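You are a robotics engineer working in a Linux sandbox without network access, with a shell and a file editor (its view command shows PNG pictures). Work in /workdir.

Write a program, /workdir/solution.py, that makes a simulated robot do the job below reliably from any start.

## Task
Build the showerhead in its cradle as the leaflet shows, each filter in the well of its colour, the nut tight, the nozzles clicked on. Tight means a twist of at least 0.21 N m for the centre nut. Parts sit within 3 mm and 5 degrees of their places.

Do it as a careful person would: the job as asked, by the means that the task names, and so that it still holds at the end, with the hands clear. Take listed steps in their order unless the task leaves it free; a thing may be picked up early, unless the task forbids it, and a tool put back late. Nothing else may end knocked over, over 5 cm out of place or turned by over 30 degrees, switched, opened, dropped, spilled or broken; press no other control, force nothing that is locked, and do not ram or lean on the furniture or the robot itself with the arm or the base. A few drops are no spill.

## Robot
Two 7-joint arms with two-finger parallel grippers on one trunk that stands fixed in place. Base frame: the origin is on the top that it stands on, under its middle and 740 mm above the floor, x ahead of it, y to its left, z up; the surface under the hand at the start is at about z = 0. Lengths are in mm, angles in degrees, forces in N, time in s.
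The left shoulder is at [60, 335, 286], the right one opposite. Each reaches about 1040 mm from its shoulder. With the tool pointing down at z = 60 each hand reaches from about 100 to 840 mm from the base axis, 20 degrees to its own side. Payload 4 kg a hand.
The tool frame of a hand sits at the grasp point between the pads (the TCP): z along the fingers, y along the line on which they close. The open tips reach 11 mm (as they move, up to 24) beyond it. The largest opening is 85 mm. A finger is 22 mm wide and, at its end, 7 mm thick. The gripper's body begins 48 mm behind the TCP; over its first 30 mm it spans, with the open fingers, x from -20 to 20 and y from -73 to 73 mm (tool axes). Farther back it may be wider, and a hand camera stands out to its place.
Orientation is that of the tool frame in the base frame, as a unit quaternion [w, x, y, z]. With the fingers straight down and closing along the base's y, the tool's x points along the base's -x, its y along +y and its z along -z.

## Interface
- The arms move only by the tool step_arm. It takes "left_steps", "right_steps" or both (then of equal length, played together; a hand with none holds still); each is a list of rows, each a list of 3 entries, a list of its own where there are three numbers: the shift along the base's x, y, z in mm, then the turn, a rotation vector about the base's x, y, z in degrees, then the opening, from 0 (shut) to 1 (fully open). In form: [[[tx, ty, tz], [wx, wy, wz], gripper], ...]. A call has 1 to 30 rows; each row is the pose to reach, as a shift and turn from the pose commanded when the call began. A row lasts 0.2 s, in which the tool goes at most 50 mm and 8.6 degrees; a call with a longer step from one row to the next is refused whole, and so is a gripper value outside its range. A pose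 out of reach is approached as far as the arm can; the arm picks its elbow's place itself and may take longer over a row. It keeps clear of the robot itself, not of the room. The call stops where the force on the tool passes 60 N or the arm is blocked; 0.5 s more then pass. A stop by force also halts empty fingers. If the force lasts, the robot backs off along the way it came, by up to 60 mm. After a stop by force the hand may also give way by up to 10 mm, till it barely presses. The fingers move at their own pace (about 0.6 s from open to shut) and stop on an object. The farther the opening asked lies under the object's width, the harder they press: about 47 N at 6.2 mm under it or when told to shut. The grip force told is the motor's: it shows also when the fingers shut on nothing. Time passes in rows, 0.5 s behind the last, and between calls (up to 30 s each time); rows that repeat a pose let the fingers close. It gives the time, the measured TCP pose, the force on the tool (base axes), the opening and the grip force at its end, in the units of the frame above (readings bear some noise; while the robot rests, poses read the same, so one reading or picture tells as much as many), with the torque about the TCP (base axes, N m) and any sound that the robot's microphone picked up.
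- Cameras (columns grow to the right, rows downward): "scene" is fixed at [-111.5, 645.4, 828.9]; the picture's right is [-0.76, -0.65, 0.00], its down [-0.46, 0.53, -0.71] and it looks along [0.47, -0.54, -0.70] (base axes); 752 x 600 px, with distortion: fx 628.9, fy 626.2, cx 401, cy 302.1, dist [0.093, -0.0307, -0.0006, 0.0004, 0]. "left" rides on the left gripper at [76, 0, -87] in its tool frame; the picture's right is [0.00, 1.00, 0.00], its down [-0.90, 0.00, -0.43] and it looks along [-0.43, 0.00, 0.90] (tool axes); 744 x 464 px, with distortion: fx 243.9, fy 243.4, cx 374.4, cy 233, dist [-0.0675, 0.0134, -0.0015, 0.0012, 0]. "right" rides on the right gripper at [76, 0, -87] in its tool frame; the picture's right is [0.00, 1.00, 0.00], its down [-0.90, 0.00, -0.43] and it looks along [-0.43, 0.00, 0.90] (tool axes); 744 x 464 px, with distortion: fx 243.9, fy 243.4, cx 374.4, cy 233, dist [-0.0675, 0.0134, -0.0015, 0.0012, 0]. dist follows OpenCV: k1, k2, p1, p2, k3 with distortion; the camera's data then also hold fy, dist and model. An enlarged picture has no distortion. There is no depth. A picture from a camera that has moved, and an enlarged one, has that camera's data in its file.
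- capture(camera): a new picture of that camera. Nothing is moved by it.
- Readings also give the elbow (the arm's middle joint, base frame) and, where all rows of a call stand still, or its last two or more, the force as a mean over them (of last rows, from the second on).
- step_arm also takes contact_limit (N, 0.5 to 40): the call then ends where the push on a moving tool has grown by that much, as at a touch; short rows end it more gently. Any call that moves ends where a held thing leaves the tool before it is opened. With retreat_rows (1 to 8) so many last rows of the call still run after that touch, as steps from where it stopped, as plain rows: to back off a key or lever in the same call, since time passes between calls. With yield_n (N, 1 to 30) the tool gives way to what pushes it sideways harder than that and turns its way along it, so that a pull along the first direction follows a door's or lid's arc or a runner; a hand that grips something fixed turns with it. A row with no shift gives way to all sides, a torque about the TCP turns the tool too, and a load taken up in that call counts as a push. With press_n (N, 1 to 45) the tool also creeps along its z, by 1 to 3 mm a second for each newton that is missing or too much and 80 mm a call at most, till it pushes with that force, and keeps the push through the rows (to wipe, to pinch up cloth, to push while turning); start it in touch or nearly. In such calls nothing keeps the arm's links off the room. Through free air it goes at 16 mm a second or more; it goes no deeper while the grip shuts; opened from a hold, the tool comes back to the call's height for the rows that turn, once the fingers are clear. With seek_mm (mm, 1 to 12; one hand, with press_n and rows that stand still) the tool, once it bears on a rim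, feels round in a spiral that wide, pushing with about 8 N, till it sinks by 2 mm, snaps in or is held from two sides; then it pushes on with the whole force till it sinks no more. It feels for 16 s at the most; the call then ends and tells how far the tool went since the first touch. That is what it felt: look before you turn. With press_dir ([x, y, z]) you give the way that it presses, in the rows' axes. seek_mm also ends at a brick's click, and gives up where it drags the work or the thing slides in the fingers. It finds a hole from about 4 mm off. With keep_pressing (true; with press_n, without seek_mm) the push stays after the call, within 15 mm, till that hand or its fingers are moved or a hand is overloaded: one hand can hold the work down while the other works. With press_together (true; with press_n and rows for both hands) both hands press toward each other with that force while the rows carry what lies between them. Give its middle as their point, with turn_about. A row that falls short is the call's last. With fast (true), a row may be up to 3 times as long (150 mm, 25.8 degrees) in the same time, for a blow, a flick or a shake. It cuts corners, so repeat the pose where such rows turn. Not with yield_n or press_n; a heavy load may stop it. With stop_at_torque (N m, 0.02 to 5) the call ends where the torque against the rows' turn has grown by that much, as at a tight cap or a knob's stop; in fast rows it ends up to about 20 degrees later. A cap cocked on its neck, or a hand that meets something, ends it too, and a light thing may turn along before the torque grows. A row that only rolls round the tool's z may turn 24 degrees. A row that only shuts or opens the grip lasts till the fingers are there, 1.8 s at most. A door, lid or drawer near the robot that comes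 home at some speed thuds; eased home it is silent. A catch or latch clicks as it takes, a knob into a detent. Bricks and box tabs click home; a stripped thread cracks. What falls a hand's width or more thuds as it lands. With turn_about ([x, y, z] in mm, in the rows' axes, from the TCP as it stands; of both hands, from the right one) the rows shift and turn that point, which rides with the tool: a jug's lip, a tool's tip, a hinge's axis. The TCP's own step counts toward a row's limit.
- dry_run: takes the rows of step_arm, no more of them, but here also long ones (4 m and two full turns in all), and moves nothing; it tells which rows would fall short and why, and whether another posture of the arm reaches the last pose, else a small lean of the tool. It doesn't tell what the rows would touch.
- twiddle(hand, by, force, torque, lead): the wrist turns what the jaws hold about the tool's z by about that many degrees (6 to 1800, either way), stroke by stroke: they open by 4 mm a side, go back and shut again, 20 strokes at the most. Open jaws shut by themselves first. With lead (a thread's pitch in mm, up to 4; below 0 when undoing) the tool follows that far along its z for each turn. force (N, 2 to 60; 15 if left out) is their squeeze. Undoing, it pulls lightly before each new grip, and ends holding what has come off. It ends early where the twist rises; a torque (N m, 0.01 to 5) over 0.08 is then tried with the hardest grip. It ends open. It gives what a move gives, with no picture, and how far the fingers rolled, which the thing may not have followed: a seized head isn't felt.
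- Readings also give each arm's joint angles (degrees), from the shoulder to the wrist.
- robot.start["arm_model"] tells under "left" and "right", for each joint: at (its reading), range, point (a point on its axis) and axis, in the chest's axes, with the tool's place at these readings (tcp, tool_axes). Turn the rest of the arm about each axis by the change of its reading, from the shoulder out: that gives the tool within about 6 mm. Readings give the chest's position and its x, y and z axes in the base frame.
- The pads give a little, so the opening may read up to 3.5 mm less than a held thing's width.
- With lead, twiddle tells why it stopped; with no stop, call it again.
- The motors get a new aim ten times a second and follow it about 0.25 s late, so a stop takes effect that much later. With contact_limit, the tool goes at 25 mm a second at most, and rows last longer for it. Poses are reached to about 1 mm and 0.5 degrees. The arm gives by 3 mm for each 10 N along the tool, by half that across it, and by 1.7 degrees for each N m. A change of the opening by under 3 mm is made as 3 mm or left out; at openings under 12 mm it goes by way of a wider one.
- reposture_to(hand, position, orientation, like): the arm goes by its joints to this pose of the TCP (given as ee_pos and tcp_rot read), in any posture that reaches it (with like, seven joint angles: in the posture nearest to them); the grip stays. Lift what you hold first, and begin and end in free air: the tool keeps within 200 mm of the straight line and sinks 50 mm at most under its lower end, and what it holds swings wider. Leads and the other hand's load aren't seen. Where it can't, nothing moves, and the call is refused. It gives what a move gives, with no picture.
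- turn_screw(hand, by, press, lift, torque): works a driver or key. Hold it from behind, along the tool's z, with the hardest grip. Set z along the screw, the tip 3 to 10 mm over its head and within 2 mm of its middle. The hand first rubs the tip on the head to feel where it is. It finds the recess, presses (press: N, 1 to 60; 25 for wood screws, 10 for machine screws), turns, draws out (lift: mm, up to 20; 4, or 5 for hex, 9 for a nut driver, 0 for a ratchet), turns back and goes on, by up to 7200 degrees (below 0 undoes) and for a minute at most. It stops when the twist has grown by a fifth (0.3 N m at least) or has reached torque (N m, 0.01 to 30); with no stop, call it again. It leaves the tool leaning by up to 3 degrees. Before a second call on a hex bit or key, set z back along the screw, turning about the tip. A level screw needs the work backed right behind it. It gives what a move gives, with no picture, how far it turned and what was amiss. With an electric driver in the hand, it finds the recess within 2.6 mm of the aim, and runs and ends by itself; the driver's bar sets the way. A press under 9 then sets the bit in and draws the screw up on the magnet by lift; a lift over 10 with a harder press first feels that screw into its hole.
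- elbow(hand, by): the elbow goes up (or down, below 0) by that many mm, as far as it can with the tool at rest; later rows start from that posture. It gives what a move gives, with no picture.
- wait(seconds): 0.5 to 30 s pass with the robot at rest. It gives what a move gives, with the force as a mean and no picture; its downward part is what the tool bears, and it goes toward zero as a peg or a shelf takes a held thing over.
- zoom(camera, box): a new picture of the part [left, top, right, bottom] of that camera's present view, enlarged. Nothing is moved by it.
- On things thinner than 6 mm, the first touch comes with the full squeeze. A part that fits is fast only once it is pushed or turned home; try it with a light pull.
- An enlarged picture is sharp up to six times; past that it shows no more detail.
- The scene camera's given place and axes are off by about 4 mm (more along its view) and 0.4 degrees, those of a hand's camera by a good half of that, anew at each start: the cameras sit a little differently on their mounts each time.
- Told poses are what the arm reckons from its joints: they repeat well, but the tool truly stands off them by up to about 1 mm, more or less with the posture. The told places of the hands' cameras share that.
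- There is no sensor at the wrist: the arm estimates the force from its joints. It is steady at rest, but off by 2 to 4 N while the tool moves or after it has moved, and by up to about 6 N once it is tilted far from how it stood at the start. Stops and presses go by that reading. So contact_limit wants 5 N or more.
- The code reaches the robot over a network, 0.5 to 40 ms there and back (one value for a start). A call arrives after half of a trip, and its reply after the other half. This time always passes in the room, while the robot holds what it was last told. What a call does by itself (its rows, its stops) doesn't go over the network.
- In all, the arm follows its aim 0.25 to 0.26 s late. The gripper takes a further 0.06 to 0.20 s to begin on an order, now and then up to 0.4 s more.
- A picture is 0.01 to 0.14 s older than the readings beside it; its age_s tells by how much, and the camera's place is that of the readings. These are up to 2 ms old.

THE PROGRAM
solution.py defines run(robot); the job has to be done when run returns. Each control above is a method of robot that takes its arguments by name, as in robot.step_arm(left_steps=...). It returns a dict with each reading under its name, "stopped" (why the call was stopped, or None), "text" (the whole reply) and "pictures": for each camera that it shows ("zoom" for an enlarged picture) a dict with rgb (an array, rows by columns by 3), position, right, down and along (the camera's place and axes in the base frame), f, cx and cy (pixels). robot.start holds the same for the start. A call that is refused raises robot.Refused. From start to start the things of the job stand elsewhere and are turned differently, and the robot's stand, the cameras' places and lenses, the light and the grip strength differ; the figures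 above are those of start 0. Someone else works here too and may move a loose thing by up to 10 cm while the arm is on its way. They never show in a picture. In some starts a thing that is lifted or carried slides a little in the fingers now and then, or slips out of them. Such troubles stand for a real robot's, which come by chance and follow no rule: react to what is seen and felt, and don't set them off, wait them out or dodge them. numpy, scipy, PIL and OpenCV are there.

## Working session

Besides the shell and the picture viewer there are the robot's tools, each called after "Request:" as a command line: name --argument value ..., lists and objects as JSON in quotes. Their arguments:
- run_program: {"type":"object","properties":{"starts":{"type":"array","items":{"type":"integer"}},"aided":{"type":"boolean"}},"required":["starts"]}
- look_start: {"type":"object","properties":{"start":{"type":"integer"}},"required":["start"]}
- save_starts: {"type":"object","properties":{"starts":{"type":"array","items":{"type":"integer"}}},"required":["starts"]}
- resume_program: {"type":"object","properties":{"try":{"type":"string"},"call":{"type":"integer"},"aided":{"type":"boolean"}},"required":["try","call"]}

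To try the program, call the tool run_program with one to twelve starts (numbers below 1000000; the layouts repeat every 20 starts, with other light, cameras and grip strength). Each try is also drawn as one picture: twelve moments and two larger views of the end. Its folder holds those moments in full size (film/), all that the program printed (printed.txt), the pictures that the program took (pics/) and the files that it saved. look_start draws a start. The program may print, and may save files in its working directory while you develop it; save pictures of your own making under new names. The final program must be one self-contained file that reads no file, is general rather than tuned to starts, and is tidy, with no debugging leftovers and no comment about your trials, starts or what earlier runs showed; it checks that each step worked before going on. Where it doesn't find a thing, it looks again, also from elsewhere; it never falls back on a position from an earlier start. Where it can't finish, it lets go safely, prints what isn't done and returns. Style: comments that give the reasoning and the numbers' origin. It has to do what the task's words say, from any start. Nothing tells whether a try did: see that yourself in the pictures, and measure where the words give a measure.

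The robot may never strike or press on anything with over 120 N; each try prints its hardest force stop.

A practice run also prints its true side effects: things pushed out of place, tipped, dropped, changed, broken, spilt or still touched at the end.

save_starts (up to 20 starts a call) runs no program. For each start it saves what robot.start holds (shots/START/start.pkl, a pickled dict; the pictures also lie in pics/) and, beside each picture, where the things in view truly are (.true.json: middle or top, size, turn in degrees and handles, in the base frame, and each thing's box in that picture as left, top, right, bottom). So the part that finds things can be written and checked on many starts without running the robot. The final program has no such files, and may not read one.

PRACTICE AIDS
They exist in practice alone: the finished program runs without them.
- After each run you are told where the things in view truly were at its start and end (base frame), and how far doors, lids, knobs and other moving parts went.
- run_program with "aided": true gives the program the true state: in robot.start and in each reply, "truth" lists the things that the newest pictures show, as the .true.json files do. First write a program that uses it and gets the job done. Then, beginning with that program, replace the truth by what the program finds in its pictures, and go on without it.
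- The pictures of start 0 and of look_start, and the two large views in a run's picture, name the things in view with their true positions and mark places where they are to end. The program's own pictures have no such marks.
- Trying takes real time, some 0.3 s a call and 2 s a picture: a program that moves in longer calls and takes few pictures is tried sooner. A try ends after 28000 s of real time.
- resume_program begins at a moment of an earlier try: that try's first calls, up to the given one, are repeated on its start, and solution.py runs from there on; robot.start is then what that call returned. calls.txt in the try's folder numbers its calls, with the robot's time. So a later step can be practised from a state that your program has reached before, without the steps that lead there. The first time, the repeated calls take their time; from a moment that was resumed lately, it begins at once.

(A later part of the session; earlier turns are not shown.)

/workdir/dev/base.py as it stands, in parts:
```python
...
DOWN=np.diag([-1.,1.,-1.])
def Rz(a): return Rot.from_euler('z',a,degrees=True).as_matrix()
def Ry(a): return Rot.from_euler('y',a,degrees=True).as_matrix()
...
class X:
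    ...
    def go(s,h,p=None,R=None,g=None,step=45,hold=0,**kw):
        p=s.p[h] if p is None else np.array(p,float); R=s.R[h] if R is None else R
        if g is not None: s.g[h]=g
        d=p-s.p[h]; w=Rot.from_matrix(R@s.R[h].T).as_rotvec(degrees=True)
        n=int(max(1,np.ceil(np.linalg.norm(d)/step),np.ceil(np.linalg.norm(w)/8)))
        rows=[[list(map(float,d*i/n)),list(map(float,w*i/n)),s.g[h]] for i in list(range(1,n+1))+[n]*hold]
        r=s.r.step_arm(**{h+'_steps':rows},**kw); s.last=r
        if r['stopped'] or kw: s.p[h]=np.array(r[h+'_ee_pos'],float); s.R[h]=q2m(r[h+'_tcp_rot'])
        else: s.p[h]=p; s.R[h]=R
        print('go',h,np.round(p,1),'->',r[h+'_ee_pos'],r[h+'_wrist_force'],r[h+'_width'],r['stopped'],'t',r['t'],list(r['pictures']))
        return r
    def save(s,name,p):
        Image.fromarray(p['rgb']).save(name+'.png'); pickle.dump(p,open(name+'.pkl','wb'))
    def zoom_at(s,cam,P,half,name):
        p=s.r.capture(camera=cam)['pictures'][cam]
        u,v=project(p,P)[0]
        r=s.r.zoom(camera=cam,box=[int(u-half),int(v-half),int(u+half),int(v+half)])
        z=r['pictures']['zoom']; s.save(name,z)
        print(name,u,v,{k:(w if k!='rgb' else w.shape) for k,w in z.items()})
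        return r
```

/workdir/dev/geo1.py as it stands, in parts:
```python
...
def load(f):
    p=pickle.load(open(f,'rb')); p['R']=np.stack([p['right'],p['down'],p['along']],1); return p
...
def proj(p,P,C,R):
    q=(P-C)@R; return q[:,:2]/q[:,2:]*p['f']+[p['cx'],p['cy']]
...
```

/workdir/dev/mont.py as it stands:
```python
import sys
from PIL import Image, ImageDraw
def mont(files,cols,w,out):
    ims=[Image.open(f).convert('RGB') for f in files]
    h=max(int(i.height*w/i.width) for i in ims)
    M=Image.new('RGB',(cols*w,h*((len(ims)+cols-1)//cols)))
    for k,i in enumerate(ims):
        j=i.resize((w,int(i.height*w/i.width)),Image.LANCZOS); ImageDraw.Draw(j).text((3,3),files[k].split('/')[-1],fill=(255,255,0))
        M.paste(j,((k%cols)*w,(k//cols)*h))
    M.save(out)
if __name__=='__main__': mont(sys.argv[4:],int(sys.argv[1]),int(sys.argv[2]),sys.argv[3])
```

View /tmp/a.png

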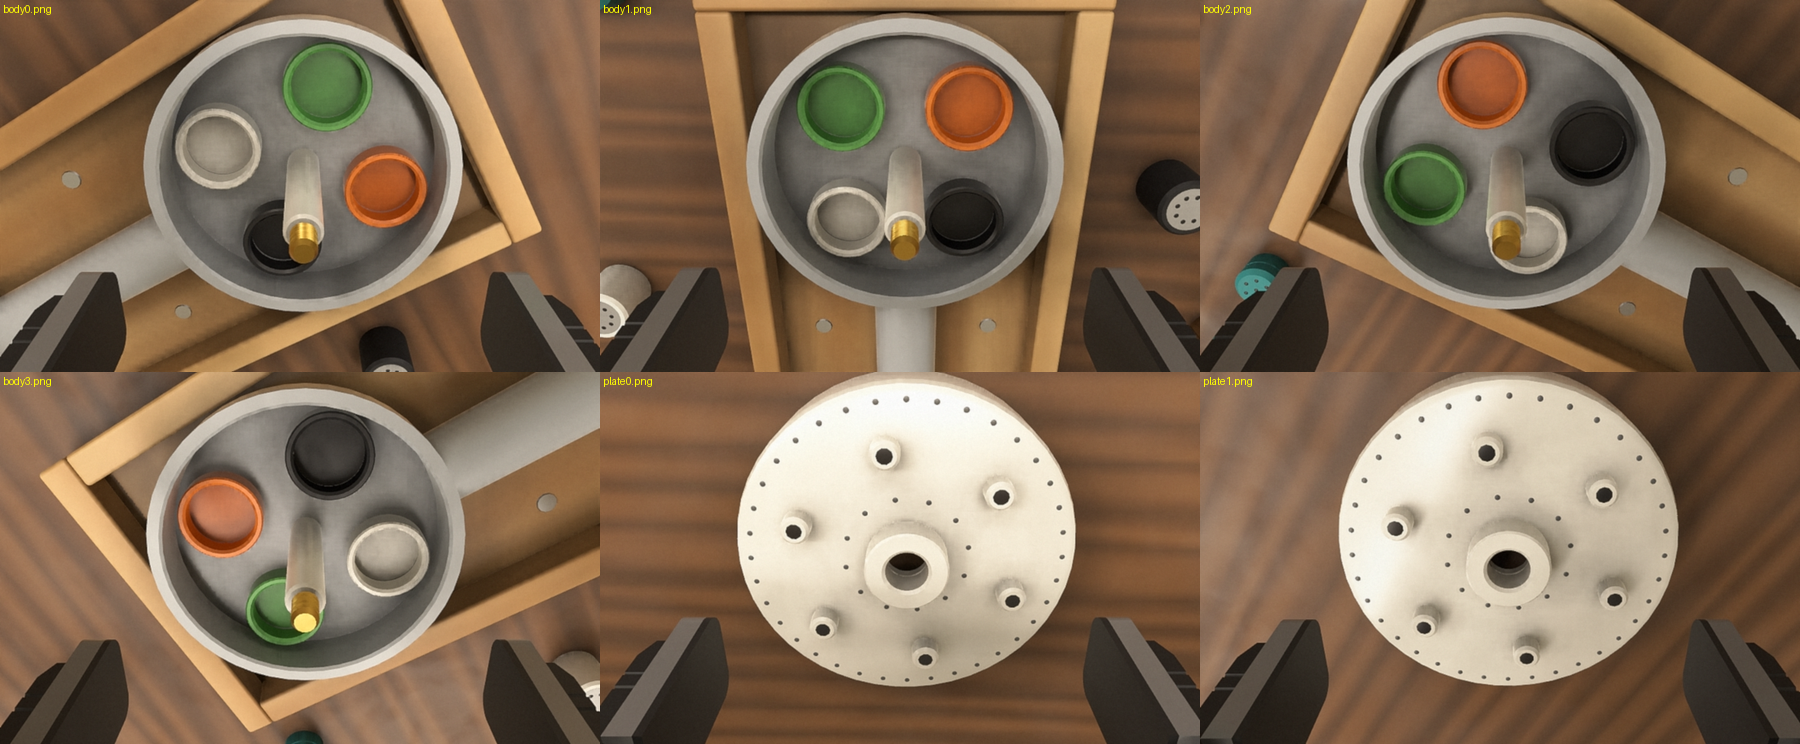

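```bash
cd /workdir; cat dev/base.py > solution.py; cat >> solution.py <<'EOF'
def Rx(a): return Rot.from_euler('x',a,degrees=True).as_matrix()
def run(robot):
    x=X(robot)
    x.go('left',[330,300,330],DOWN)
    x.go('right',[400,-400,100],DOWN)
    for g in [1,0.35]:
        x.go('right',g=g,hold=2)
        x.save(f'fing{g}',robot.zoom(camera='right',box=[210,240,538,400])['pictures']['zoom'])
    x.save(f'fingz',robot.zoom(camera='right',box=[294,240,454,340])['pictures']['zoom'])
    for n,p,z,hf in [('seal',[430,-62],36,45),('nozzle',[284,-65],27,45),('citrus',[166,51],36,45),('nut',[224,126],27,45),('plate',[373,-252],50,130)]:
        x.go('right',[p[0],p[1],130],DOWN,g=0.5)
        x.go('right',[p[0],p[1],z+35])
        x.zoom_at('right',[p[0],p[1],z-20],hf,n+'_pre')
        x.go('right',[p[0],p[1],z],step=15)
        r=x.go('right',g=0); print(r['right_grasp_force'])
        x.go('right',[p[0],p[1],130])
        x.zoom_at('right',[p[0],p[1],130-20],hf,n+'_held')
        x.go('right',[300,-120,220],Rx(80)@DOWN)
        c=np.array([300,-120,220])+Rx(80)@[0,0,-22]
        x.go('left',[300,-10,290],Rz(90-360+180)@DOWN) if False else None
        x.go('left',[300,30,300],Rz(-90)@DOWN)
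        x.zoom_at('left',c,hf*0.7,n+'_under')
        x.go('left',[300,-150,340],Rz(-90)@DOWN)
        x.zoom_at('left',c,hf*0.7,n+'_side')
        x.go('left',[330,300,330],DOWN)
        x.go('right',[p[0],p[1],130],DOWN)
        x.go('right',[p[0],p[1],z+8])
        r=x.go('right',[p[0],p[1],z-6],step=3,contact_limit=6); print(r['text'])
        x.go('right',g=0.5)
        x.go('right',[p[0],p[1],130])
EOF
```

```text
(no output)
```

Request:
run_program --starts '[10]' --aided true

```text
start 10: the program crashed; ended at 50 s after 42 calls; force stops 0; side effects: spray jet3 is still touched; picture: runs/004_start10/film.png
truly, at the start (base frame, mm): post seal middle [430.0, -62.0, 12.0], turned 32.0 degrees; cotton filter middle [275.0, 292.0, 12.0], turned -64.0 degrees; carbon filter middle [147.0, 305.0, 12.0], turned -134.0 degrees; citrus filter middle [166.0, 51.0, 12.0], turned -150.0 degrees; mineral filter middle [357.0, 248.0, 12.0], turned 111.0 degrees; diffuser disc middle [303.0, 454.0, 8.0], turned -93.0 degrees; spray plate middle [373.0, -252.0, 18.0], turned -35.0 degrees; nozzle middle [219.0, 247.0, 8.0], turned -73.0 degrees; nozzle middle [124.0, -275.0, 8.0], turned 13.0 degrees; nozzle middle [474.0, -2.0, 8.0], turned -122.0 degrees; nozzle middle [284.0, -65.0, 8.0], turned -37.0 degrees; nozzle middle [190.0, -196.0, 8.0], turned 60.0 degrees; nozzle middle [290.0, 14.0, 8.0], turned 6.0 degrees; centre nut middle [224.0, 126.0, 8.0], turned 141.0 degrees; showerhead body middle [394.0, 100.0, 48.0], turned -90.0 degrees
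truly, at the end (base frame, mm): post seal middle [430.0, -63.0, 12.0], turned 23.0 degrees; cotton filter middle [275.0, 292.0, 12.0], turned -64.0 degrees; carbon filter middle [147.0, 305.0, 12.0], turned -134.0 degrees; citrus filter middle [166.0, 51.0, 12.0], turned -150.0 degrees; mineral filter middle [357.0, 248.0, 12.0], turned 111.0 degrees; diffuser disc middle [303.0, 454.0, 8.0], turned -93.0 degrees; spray plate middle [373.0, -252.0, 18.0], turned -35.0 degrees; nozzle middle [219.0, 247.0, 8.0], turned -73.0 degrees; nozzle middle [124.0, -275.0, 8.0], turned 13.0 degrees; nozzle middle [474.0, -2.0, 8.0], turned -122.0 degrees; nozzle middle [301.0, -102.0, 216.0], turned -7.0 degrees; nozzle middle [190.0, -196.0, 8.0], turned 60.0 degrees; nozzle middle [290.0, 14.0, 8.0], turned 6.0 degrees; centre nut middle [224.0, 126.0, 8.0], turned 141.0 degrees; showerhead body middle [394.0, 100.0, 48.0], turned -90.0 degrees; shower leaflet middle [569.0, 440.0, 133.0], turned -93.0 degrees
lbow: [378.1, -288.1, 558.0]
right joints allow a turn about the tool's z of: [360.0, -90.0]
chest position: [0.0, 0.1, 285.7]
chest axes: [[1.0, 0.0, 0.0], [0.0, 1.0, 0.0], [0.0, 0.0, 1.0]]
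stopped in row 5 (right hand): the force on the tool changed by as much as was asked; the commanded pose now lies on the row's line, as far along as the tool got
go right [430.5 -61.6  36.5] -> [430.4, -61.6, 36.4] [0.8, -0.3, -1.8] 42.4 None t 35.6 []
go right [430. -62. 130.] -> [429.5, -62.5, 130.7] [-1.1, 0.4, -1.7] 42.4 None t 36.9 []
go right [284. -65. 130.] -> [283.3, -65.7, 130.6] [-0.4, 1.5, 0.1] 42.4 None t 38.2 []
go right [284. -65.  62.] -> [283.1, -65.3, 62.3] [0.9, 1.8, 0.0] 42.4 None t 39.1 []
nozzle_pre 373.1899273136981 244.75534227815493 {'position': array([207.4, -64.2, 149.4]), 'right': array([-4.0e-04,  1.0e+00, -1.3e-03]), 'down': array([9.022e-01, 9.000e-04, 4.312e-01]), 'along': array([ 0.4312, -0.0011, -0.9022]), 'f': 1241.5, 'cx': 379.4, 'cy': 174.0, 'age_s': 0.042, 'rgb': (462, 744, 3)}
go right [284. -65.  27.] -> [283.2, -65.8, 27.0] [0.2, -0.2, -1.5] 42.4 None t 40.7 []
go right [284. -65.  27.] -> [283.1, -65.7, 27.2] [0.1, -0.4, -1.6] 19.6 None t 41.9 []
50.3
go right [284. -65. 130.] -> [283.9, -65.6, 130.3] [0.5, 0.0, -1.2] 19.6 None t 43.2 []
nozzle_held 373.1658081134578 274.4708473657624 {'position': array([207.9, -64.1, 217.3]), 'right': array([ 8.0e-04,  1.0e+00, -1.6e-03]), 'down': array([0.9016, 0.    , 0.4326]), 'along': array([ 0.4326, -0.0018, -0.9016]), 'f': 1233.1, 'cx': 379.4, 'cy': 20.3, 'age_s': 0.029, 'rgb': (462, 744, 3)}
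go right [ 300. -120.  220.] -> [299.8, -120.9, 220.3] [0.9, 1.0, -3.4] 19.6 None t 46.5 []
go left [300.  30. 300.] -> [299.7, 207.9, 261.1] [0.7, 0.2, -1.2] 85.1 None t 50.3 []
Traceback (most recent call last):
  File "solution.py", line 63, in run
    x.zoom_at('left',c,hf*0.7,n+'_under')
    ~~~~~~~~~^^^^^^^^^^^^^^^^^^^^^^^^^^^^
  File "solution.py", line 38, in zoom_at
    r=s.r.zoom(camera=cam,box=[int(u-half),int(v-half),int(u+half),int(v+half)])
Refused: 496 is not a number from 0 to 464
```

```bash
cd /workdir; python3 - <<'EOF'
s=open('dev/base.py').read()
s=s.replace("if r['stopped'] or kw:","if np.linalg.norm(p-r[h+'_ee_pos'])>4: print(r['text'][-400:])\n        if r['stopped'] or kw or np.linalg.norm(p-r[h+'_ee_pos'])>4:")
s=s.replace("box=[int(u-half),int(v-half),int(u+half),int(v+half)]","box=[max(0,int(u-half)),max(0,int(v-half)),min(744,int(u+half)),min(464,int(v+half))]")
s=s.replace("        print(name,u,v,{k:(w if k!='rgb' else w.shape) for k,w in z.items()})\n","        z['tool']=(np.array(s.last[cam+'_ee_pos']),s.last[cam+'_width']); s.save(name,z)\n")
open('dev/base.py','w').write(s)
EOF
cat dev/base.py > solution.py; cat >> solution.py <<'EOF'
def Rx(a): return Rot.from_euler('x',a,degrees=True).as_matrix()
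def run(robot):
    x=X(robot)
    x.go('left',[360,200,330],Rz(-90)@DOWN)
    x.go('left',[360,170,200],Rx(-60)@Rz(-90)@DOWN)
    x.go('right',[400,-400,100],DOWN)
    for g in [1,0.35]:
        x.go('right',g=g,hold=2)
        x.save(f'fing{g}',robot.zoom(camera='right',box=[210,240,538,400])['pictures']['zoom'])
    x.save(f'fingz',robot.zoom(camera='right',box=[294,240,454,340])['pictures']['zoom'])
    for n,p,z,hf in [('seal',[430,-62],36,45),('nozzle',[284,-65],27,45),('citrus',[166,51],36,45),('nut',[224,126],27,45),('plate',[373,-252],50,130)]:
        x.go('right',[p[0],p[1],100],DOWN,g=0.5)
        x.go('right',[p[0],p[1],z+35])
        x.zoom_at('right',[p[0],p[1],z-20],hf,n+'_pre')
        x.go('right',[p[0],p[1],z],step=15)
        r=x.go('right',g=0); print(r['right_grasp_force'])
        x.go('right',[p[0],p[1],100])
        x.zoom_at('right',[p[0],p[1],100-20],hf,n+'_held')
        x.go('right',[260,-80,150])
        x.go('right',[360,-20,170])
        x.zoom_at('left',[360,-20,148],hf*0.5,n+'_side')
        x.go('right',[360,-20,170],Rx(60)@DOWN)
        c=np.array([360,-20,170])+Rx(60)@[0,0,-22]
        x.zoom_at('left',c,hf*0.5,n+'_under')
        x.go('right',[260,-80,150],DOWN)
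        x.go('right',[p[0],p[1],100],DOWN)
        x.go('right',[p[0],p[1],z+8])
        r=x.go('right',[p[0],p[1],z-6],step=3,contact_limit=6)
        x.go('right',g=0.5)
        x.go('right',[p[0],p[1],130])
EOF
```

```text
(no output)
```

Request:
run_program --starts '[10]' --aided true

```text
start 10: the program ran to its end; ended at 126 s after 118 calls; force stops 0; side effects: none; picture: runs/005_start10/film.png
truly, at the start (base frame, mm): post seal middle [430.0, -62.0, 12.0], turned 32.0 degrees; cotton filter middle [275.0, 292.0, 12.0], turned -64.0 degrees; carbon filter middle [147.0, 305.0, 12.0], turned -134.0 degrees; citrus filter middle [166.0, 51.0, 12.0], turned -150.0 degrees; mineral filter middle [357.0, 248.0, 12.0], turned 111.0 degrees; diffuser disc middle [303.0, 454.0, 8.0], turned -93.0 degrees; spray plate middle [373.0, -252.0, 18.0], turned -35.0 degrees; nozzle middle [219.0, 247.0, 8.0], turned -73.0 degrees; nozzle middle [124.0, -275.0, 8.0], turned 13.0 degrees; nozzle middle [474.0, -2.0, 8.0], turned -122.0 degrees; nozzle middle [284.0, -65.0, 8.0], turned -37.0 degrees; nozzle middle [190.0, -196.0, 8.0], turned 60.0 degrees; nozzle middle [290.0, 14.0, 8.0], turned 6.0 degrees; centre nut middle [224.0, 126.0, 8.0], turned 141.0 degrees; showerhead body middle [394.0, 100.0, 48.0], turned -90.0 degrees
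truly, at the end (base frame, mm): post seal middle [429.0, -63.0, 12.0], turned 24.0 degrees; cotton filter middle [275.0, 292.0, 12.0], turned -64.0 degrees; carbon filter middle [147.0, 305.0, 12.0], turned -134.0 degrees; citrus filter middle [167.0, 51.0, 12.0], turned -150.0 degrees; mineral filter middle [357.0, 248.0, 12.0], turned 111.0 degrees; diffuser disc middle [303.0, 454.0, 8.0], turned -93.0 degrees; spray plate middle [374.0, -253.0, 18.0], turned -35.0 degrees; nozzle middle [219.0, 247.0, 8.0], turned -73.0 degrees; nozzle middle [124.0, -275.0, 8.0], turned 13.0 degrees; nozzle middle [474.0, -2.0, 8.0], turned -122.0 degrees; nozzle middle [285.0, -66.0, 8.0], turned -37.0 degrees; nozzle middle [190.0, -196.0, 8.0], turned 60.0 degrees; nozzle middle [290.0, 14.0, 8.0], turned 6.0 degrees; centre nut middle [223.0, 125.0, 8.0], turned 141.0 degrees; showerhead body middle [394.0, 100.0, 48.0], turned -90.0 degrees; shower leaflet middle [569.0, 440.0, 133.0], turned -93.0 degrees
 [0.0, 1.0, 0.0], [0.0, 0.0, 1.0]]
stops so far: 1
stopped in row 5 (right hand): the force on the tool changed by as much as was asked; the commanded pose now lies on the row's line, as far along as the tool got
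go right [224. 126.  21.] -> [223.4, 126.1, 26.9] [-0.4, -0.1, -1.2] 27.6 stopped in row 5 (right hand): the force on the tool changed by as much as was asked; the commanded pose now lies on the row's line, as far along as the tool got t 99.5 []
go right [223.4 126.1  26.9] -> [223.4, 126.1, 26.8] [-0.4, 0.0, -1.4] 42.4 None t 100.6 []
go right [224. 126. 130.] -> [224.4, 125.2, 130.3] [-1.2, 0.9, -1.5] 42.4 None t 101.8 []
go right [ 373. -252.  100.] -> [372.3, -253.0, 99.8] [-0.8, 0.7, -0.1] 42.4 None t 104.5 []
go right [ 373. -252.   85.] -> [373.1, -252.7, 84.6] [-1.4, 0.6, -1.3] 42.4 None t 105.2 []
go right [ 373. -252.   50.] -> [373.3, -252.2, 50.2] [-0.7, -0.3, 0.3] 42.4 None t 107.0 []
go right [ 373. -252.   50.] -> [373.1, -252.4, 49.8] [-1.3, -0.6, -0.4] 26.0 None t 108.1 []
50.0
go right [ 373. -252.  100.] -> [373.1, -252.3, 99.9] [-2.0, -0.1, -1.5] 26.0 None t 109.2 []
go right [260. -80. 150.] -> [260.7, -80.4, 149.9] [-2.0, 0.4, -2.0] 26.0 None t 112.2 []
go right [360. -20. 170.] -> [360.1, -20.3, 169.0] [-1.0, -1.9, -2.1] 26.0 None t 113.3 []
go right [360. -20. 170.] -> [360.9, -20.4, 169.9] [-0.8, 0.4, -1.0] 26.0 None t 116.0 []
go right [260. -80. 150.] -> [261.1, -80.6, 149.6] [0.0, 0.7, -1.9] 26.0 None t 118.7 []
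go right [ 373. -252.  100.] -> [373.4, -251.3, 100.2] [-1.3, 0.8, -0.5] 26.0 None t 121.0 []
go right [ 373. -252.   58.] -> [373.2, -252.7, 57.6] [-0.6, -0.1, -0.6] 26.0 None t 122.5 []
28.1, 47.6, 30.7, 118.3]
right_elbow: [297.1, -399.1, 627.1]
right joints allow a turn about the tool's z of: [360.0, -80.0]
chest position: [0.0, 0.1, 285.7]
chest axes: [[1.0, 0.0, 0.0], [0.0, 1.0, 0.0], [0.0, 0.0, 1.0]]
stops so far: 1
stopped in row 5 (right hand): the force on the tool changed by as much as was asked; the commanded pose now lies on the row's line, as far along as the tool got
go right [ 373. -252.   44.] -> [374.0, -252.8, 49.6] [0.4, -0.3, 1.0] 26.0 stopped in row 5 (right hand): the force on the tool changed by as much as was asked; the commanded pose now lies on the row's line, as far along as the tool got t 124.1 []
go right [ 374.  -252.8   49.6] -> [374.0, -252.8, 49.6] [0.4, -0.1, -0.3] 42.8 None t 125.0 []
go right [ 373. -252.  130.] -> [372.3, -251.8, 130.0] [0.4, 0.1, -0.2] 42.8 None t 126.0 []
```

```bash
cd /workdir/runs/005_start10; grep -B1 "^[45][0-9]\.[0-9]$" printed.txt | grep go | cut -c1-120; python3 /workdir/dev/mont.py 3 500 /tmp/a.png $(for n in seal nozzle citrus nut plate; do echo ${n}_held.png ${n}_side.png ${n}_under.png; done) fing1.png fing0.35.png fingz.png
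```

```text
go right [430. -62.  36.] -> [430.5, -61.8, 37.1] [1.3, 0.9, -1.3] 12.7 None t 20.9 []
go right [284. -65.  27.] -> [283.8, -64.8, 27.2] [-0.7, 0.6, -0.5] 19.6 None t 42.0 []
go right [166.  51.  36.] -> [165.5, 50.4, 35.8] [-0.6, 0.5, -1.0] 23.6 None t 62.1 []
go right [224. 126.  27.] -> [224.0, 125.8, 26.5] [-0.7, 1.4, -0.5] 27.6 None t 83.8 []
go right [ 373. -252.   50.] -> [373.1, -252.4, 49.8] [-1.3, -0.6, -0.4] 26.0 None t 108.1 []
```

View /tmp/a.png

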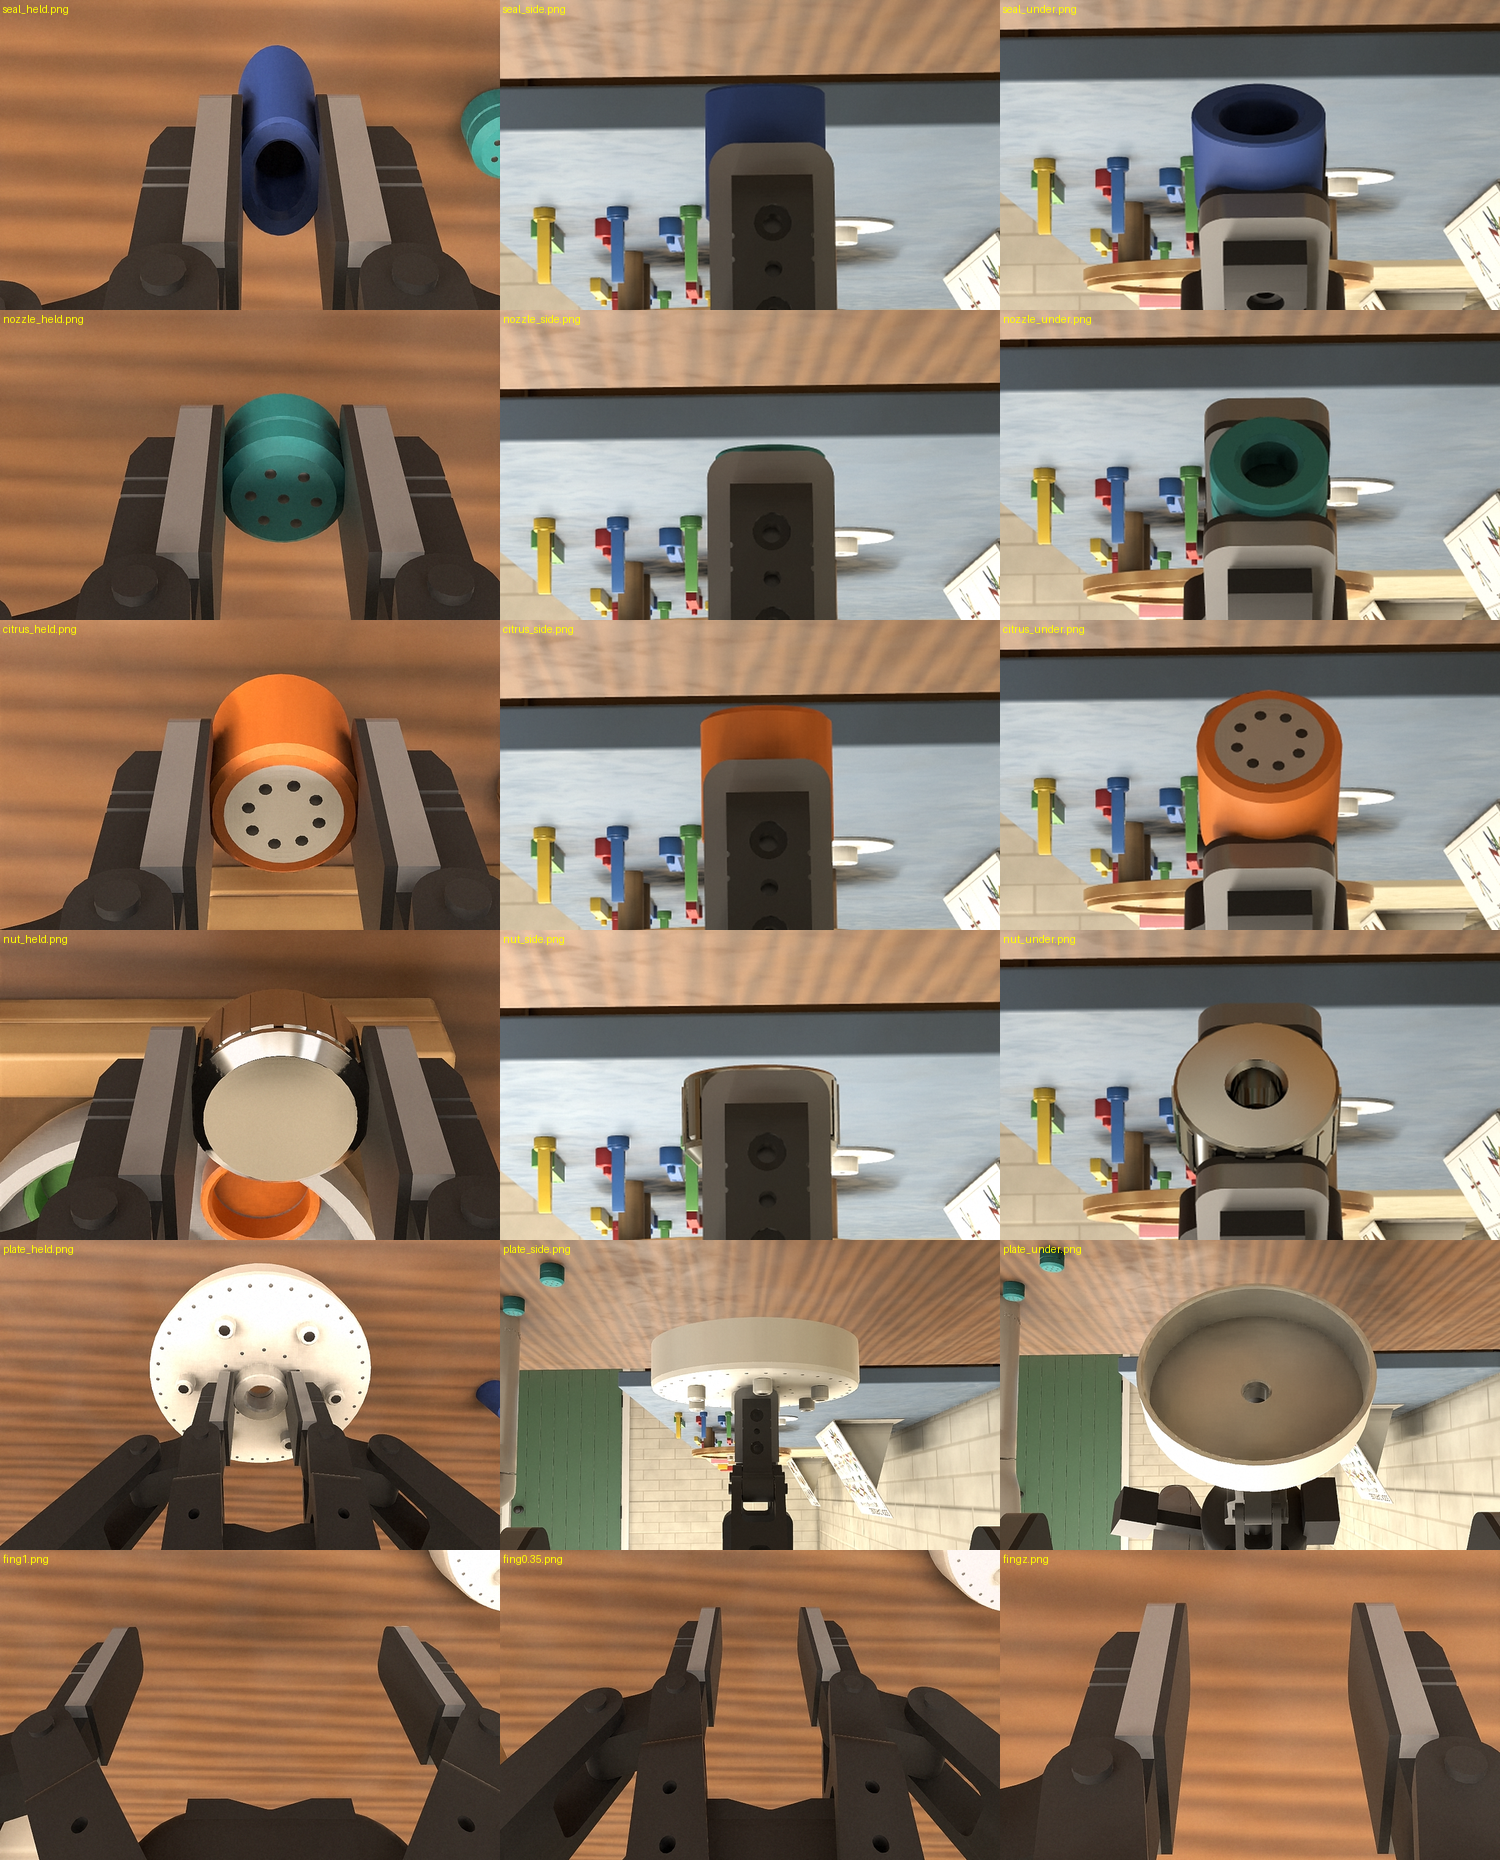

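```bash
cd /workdir; cat > dev/geo2.py <<'EOF'
import sys; sys.path.insert(0,'dev')
from geo1 import *
from scipy.ndimage import map_coordinates
def prep(p):
    p['L']=cv2.GaussianBlur(np.log(p['rgb'].astype(np.float32)+20),(0,0),1.0); return p
def samp(L,uv): return cv2.remap(L,uv[...,0].astype(np.float32),uv[...,1].astype(np.float32),cv2.INTER_LINEAR,borderMode=cv2.BORDER_REPLICATE)
def pts(p,o,c):
    r,z,rho,phi,a0,a1=c
    ctr=o+np.array([rho*np.cos(np.radians(phi)),rho*np.sin(np.radians(phi)),z])
    a=p['az']+np.radians(np.linspace(a0,a1,60))
    return ctr+r*np.c_[np.cos(a),np.sin(a),0*a], np.c_[-np.sin(a),np.cos(a),0*a]
def P(p,X): return proj(p,X,p['position'],p['R'])
def match(p,o,c,L):
    X,T=pts(p,o,c); uv=P(p,X); t=P(p,X+0.01*T)-uv; t/=np.linalg.norm(t,axis=1)[:,None]; n=t[:,::-1]*[1,-1]
    s=np.arange(-L-1,L+1.01,0.25); v=samp(p['L'],uv[:,None]+s[None,:,None]*n[:,None])
    g=np.linalg.norm(v[:,8:]-v[:,:-8],axis=2); s=s[4:-4]
    pk=np.zeros_like(g,bool); pk[:,1:-1]=(g[:,1:-1]>=g[:,2:])&(g[:,1:-1]>=g[:,:-2])
    w=g*pk*np.exp(-(s/L)**2*1.5); k=w.argmax(1)
    return uv+s[k,None]*n,n,np.minimum(w.max(1)/0.08,1)
def score(p,o,C):
    s=0
    for c in C:
        X,T=pts(p,o,c); uv=P(p,X); t=P(p,X+0.01*T)-uv; t/=np.linalg.norm(t,axis=1)[:,None]; n=t[:,::-1]*[1,-1]
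        v=samp(p['L'],uv[:,None]+np.array([-2,2])[None,:,None]*n[:,None]); s+=np.minimum(np.linalg.norm(v[:,1]-v[:,0],axis=1),0.4).sum()
    return s
def measure(name,files,origins,C,fixr,fixz,rng=4):
    V=[prep(load(f)) for f in files]; C=np.array(C,float); O=np.array(origins,float)
    for p,o in zip(V,O):
        p['az']=np.arctan2(*(p['position']-o)[1::-1])
        for st,R_,zs in [(0.5,rng,[0]),(0.25,1.5,[-2,-1,0,1,2])]:
            G=[o+[x,y,z] for x in np.arange(-R_,R_+.01,st) for y in np.arange(-R_,R_+.01,st) for z in zs]
            o[:]=G[int(np.argmax([score(p,g,C) for g in G]))]
    free=np.zeros(C.shape,bool); free[:,:2]=True; free[:,2]=C[:,2]>0; free[fixr,0]=False; free[fixz,1]=False
    for it,L in enumerate([5,5,4,3,2,2,1.5]):
        M=[[match(p,o,c,L) for c in C] for p,o in zip(V,O)]
        def res(x):
            D=C.copy(); D[free]=x[O.size:]; oo=x[:O.size].reshape(-1,3)
            return np.concatenate([((P(p,pts(p,o,c)[0])-m[0])*m[1]).sum(1)*m[2] for p,o,mm in zip(V,oo,M) for c,m in zip(D,mm)]+[(D-C)[free]*1.0])
        s=least_squares(res,np.r_[O.ravel(),C[free]],loss='cauchy',f_scale=max(0.4,L/4))
        O=s.x[:O.size].reshape(-1,3); C[free]=s.x[O.size:]
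    print(name,O.round(2).tolist()); 
    for i,c in enumerate(C): print('  ',c[:4],'strength',np.round([m[i][2].mean() for m in M],2))
    p,o=V[0],O[0]; uv=np.concatenate([P(p,pts(p,o,c)[0]) for c in C]); lo=np.maximum(uv.min(0)-15,0).astype(int); hi=(uv.max(0)+15).astype(int)
    k=700/max(hi-lo); im=cv2.warpAffine(p['rgb'],np.array([[k,0,-k*lo[0]],[0,k,-k*lo[1]]]),(700,700),flags=cv2.INTER_CUBIC)
    for u in (uv[::2]-lo)*k: cv2.circle(im,tuple((u*16).astype(int)),16,(255,0,0),-1,cv2.LINE_AA,4)
    cv2.imwrite(f'/tmp/o_{name}.png',im[...,::-1])
if __name__=='__main__':
    A=(-180,180);N=(-70,70);F=(110,250)
    r2,r3,r5='runs/002_start0/','runs/003_start0/','runs/005_start10/'
    measure('filter',[r5+'citrus_pre.pkl',r2+'cotton.pkl'],[[166,51,0],[390,-132,0]],[(12,22.5,0,0,*A),(10.5,24,0,0,*A),(9,24,0,0,*A),(12,1.5,0,0,*N)],0,1)
    measure('nozzle',[r5+'nozzle_pre.pkl',r2+'nozzle.pkl'],[[284,-65,0],[369,-237,0]],[(10,13,0,0,*A),(8,15,0,0,*A),(10,8,0,0,*N),(10,5.5,0,0,*N),(10,0,0,0,*N)],0,1)
    measure('seal',[r5+'seal_pre.pkl',r2+'seal.pkl'],[[430,-62,0],[246,312,0]],[(11,23,0,0,*A),(10,24,0,0,*N),(7.3,24,0,0,*A),(6.5,23.2,0,0,*A),(11,1,0,0,*N)],0,1)
    measure('nut',[r5+'nut_pre.pkl',r2+'nut.pkl'],[[224,126,0],[419,153,0]],[(14,13,0,0,*A),(11.3,16,0,0,*A),(14,0.5,0,0,*N)],0,1)
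    measure('diff',[r2+'diff.pkl'],[[381,330,0]],[(47,3,0,0,100,260),(12,16,0,0,*A),(47,0,0,0,*N),(7.7,16,0,0,*A),(6.7,15,0,0,*A),(12,3,0,0,*N)],[0,2],[1,2])
    measure('plate',[r3+'plate0.pkl',r2+'plate.pkl',r3+'plate2.pkl'],[[531,-248,0]]*3,[(55,22,0,0,*A),(13,35,0,0,*A),(53,24,0,0,*N),(55,0,0,0,*N),(7.7,35,0,0,*A),(6.7,34,0,0,*A),(13,24,0,0,*N)]+[(2.5,31,36,a,*A) for a in(10,130,250)]+[(4.5,29.5,36,a,*A) for a in(10,130,250)],0,1)
    measure('body',[r2+'body.pkl',r2+'bodytop.pkl',r3+'body0.pkl',r3+'body3.pkl'],[[320,0,0]]*4,[(55,36,0,0,*A),(3,83,0,0,*A),(50,36,0,0,*A),(50,16,0,0,*F),(4,82,0,0,*A),(6,71,0,0,-130,130),(6,16,0,0,*N)]+[(15,25,32,a,*A) for a in(45,135,225,315)]+[(12.6,24,32,a,*A) for a in(135,315)]+[(12.6,16.5,32,315,*F),(15,16,32,45,*N)],0,1)
EOF
time python3 dev/geo2.py; python3 dev/mont.py 4 500 /tmp/a.png /tmp/o_*.png
```

```text
filter [[167.58, 56.02, -1.22], [390.13, -130.66, -0.73]]
   [12.  22.3  0.   0. ] strength [1.   0.98]
   [10.94 24.    0.    0.  ] strength [0.54 0.5 ]
   [ 9.01 23.58  0.    0.  ] strength [1. 1.]
   [11.97  0.78  0.    0.  ] strength [1. 1.]
nozzle [[286.02, -60.03, -1.59], [369.28, -235.3, -1.06]]
   [10.   13.01  0.    0.  ] strength [1.   0.98]
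   [ 7.98 15.    0.    0.  ] strength [0.86 0.85]
   [9.85 8.13 0.   0.  ] strength [0.98 0.95]
   [10.09  7.64  0.    0.  ] strength [0.95 0.95]
   [9.95 0.57 0.   0.  ] strength [1. 1.]
seal [[431.28, -56.54, -1.5], [243.21, 311.86, 1.59]]
   [11.   23.31  0.    0.  ] strength [1.   0.98]
   [10.39 24.    0.    0.  ] strength [0.72 0.7 ]
   [ 7.55 23.97  0.    0.  ] strength [0.83 0.82]
   [ 6.5  22.97  0.    0.  ] strength [1. 1.]
   [10.94  0.6   0.    0.  ] strength [1. 1.]
nut [[225.4, 131.13, -2.13], [415.94, 152.54, 1.62]]
   [14.   13.49  0.    0.  ] strength [0.97 0.91]
   [11.56 16.    0.    0.  ] strength [0.93 0.95]
   [14.01  0.49  0.    0.  ] strength [0.78 0.73]
diff [[378.59, 330.01, 0.14]]
   [47.    3.78  0.    0.  ] strength [1.]
   [11.96 16.    0.    0.  ] strength [0.94]
   [47.  0.  0.  0.] strength [0.75]
   [ 6.56 16.11  0.    0.  ] strength [1.]
   [ 6.56 16.11  0.    0.  ] strength [1.]
   [13.1   7.19  0.    0.  ] strength [0.58]
plate [[531.76, -246.54, -2.3], [531.68, -246.76, -2.48], [532.72, -247.84, -2.4]]
   [55.   22.83  0.    0.  ] strength [0.88 0.9  0.79]
   [12.86 35.    0.    0.  ] strength [0.91 0.93 0.44]
   [52.36 26.16  0.    0.  ] strength [0.09 0.26 0.18]
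   [54.99  2.36  0.    0.  ] strength [0.62 0.7  0.54]
   [ 7.23 36.85  0.    0.  ] strength [0.65 0.51 0.85]
   [ 6.52 35.12  0.    0.  ] strength [1. 1. 1.]
   [12.54 22.45  0.    0.  ] strength [0.58 0.59 0.49]
   [ 2.28 32.32 35.99 10.  ] strength [1. 1. 1.]
   [  2.29  32.27  35.96 130.  ] strength [1. 1. 1.]
   [  2.28  32.4   35.9  250.  ] strength [1. 1. 1.]
   [ 4.45 31.33 35.92 10.  ] strength [0.81 0.87 0.72]
   [  4.19  30.52  36.06 130.  ] strength [0.78 0.75 0.49]
   [  3.64  29.48  36.36 250.  ] strength [0.56 0.55 0.64]
body [[320.5, 1.24, -1.2], [320.41, 1.05, -1.77], [319.62, 0.77, -1.46], [321.3, -0.18, -1.66]]
   [55.   37.88  0.    0.  ] strength [0.87 0.76 0.96 0.95]
   [ 3.04 83.    0.    0.  ] strength [0.86 1.   0.83 1.  ]
   [49.83 36.84  0.    0.  ] strength [1.   0.89 0.97 0.97]
   [49.89 17.78  0.    0.  ] strength [0.57 0.85 0.72 0.86]
   [ 3.81 84.38  0.    0.  ] strength [0.28 1.   0.61 0.69]
   [ 6.02 70.99  0.    0.  ] strength [0.93 1.   0.87 0.67]
   [ 5.46 16.39  0.    0.  ] strength [0.54 1.   0.56 0.85]
   [15.5  26.08 31.99 45.  ] strength [0.9  1.   0.86 0.97]
   [ 15.22  26.78  31.65 135.  ] strength [0.98 0.92 0.98 0.93]
   [ 14.91  26.87  32.03 225.  ] strength [0.9  1.   0.92 0.81]
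   [ 15.4   26.29  31.93 315.  ] strength [0.98 1.   0.95 0.93]
   [ 12.62  25.74  31.95 135.  ] strength [0.95 0.95 0.79 0.93]
   [ 12.64  25.66  32.01 315.  ] strength [0.87 0.8  0.87 0.85]
   [ 12.55  19.53  32.05 315.  ] strength [0.93 0.93 1.   1.  ]
   [14.76 17.94 31.33 45.  ] strength [0.85 0.75 0.55 0.8 ]
real	0m45.326s
user	0m55.414s
sys	0m0.244s
```

View /tmp/a.png

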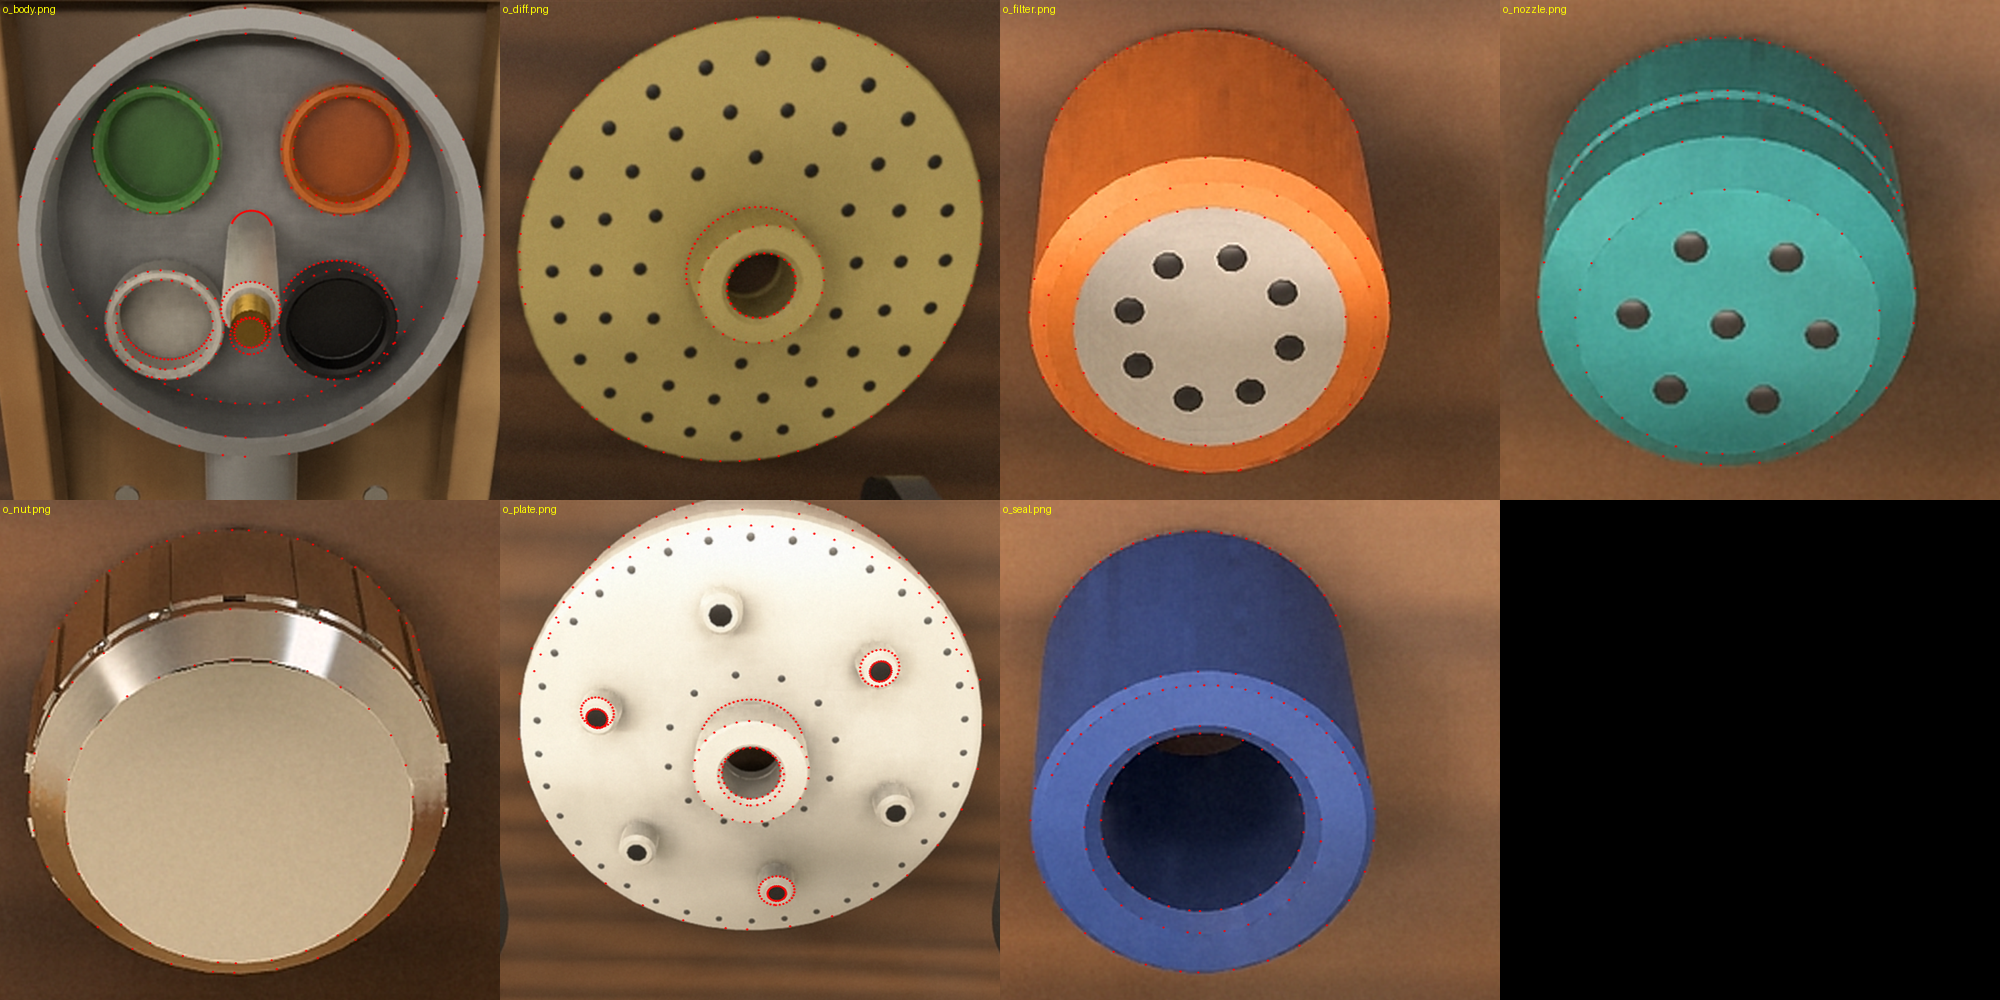

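```bash
cd /workdir; cat dev/base.py > solution.py; cat >> solution.py <<'EOF'
def Rx(a): return Rot.from_euler('x',a,degrees=True).as_matrix()
def run(robot):
    x=X(robot)
    c=np.array([t for t in robot.start['truth'] if t['name']=='spray plate'][0]['centre'])
    pickle.dump(c,open('c.pkl','wb'))
    x.go('right',[c[0],c[1],200],DOWN)
    for h in ('left','right'):
        z=robot.zoom(camera=h,box=[210,220,538,424])['pictures']['zoom']; z['tool']=(np.array(x.last[h+'_ee_pos']),x.last[h+'_width'],x.last[h+'_tcp_rot']); x.save('fing_'+h,z)
    for k,(a,t,s) in enumerate([(0,0,0),(-60,0,15),(-120,-20,0),(-120,15,0),(-180,0,0),(-240,0,-15),(-300,0,0)]):
        x.go('right',[c[0],c[1],90],Rz(a)@Ry(t)@Rx(s)@DOWN,hold=2)
        x.zoom_at('right',[c[0],c[1],25],85,f'plate{k}')
    x.go('right',[c[0],c[1],200],g=0.3); x.go('right',g=1)
    z=robot.zoom(camera=h,box=[210,220,538,424])['pictures']['zoom']; z['tool']=(np.array(x.last[h+'_ee_pos']),x.last[h+'_width'],x.last[h+'_tcp_rot']); x.save('fing2_'+h,z)
    print()
    print('\n'*30)
EOF
```

```text
(no output)
```

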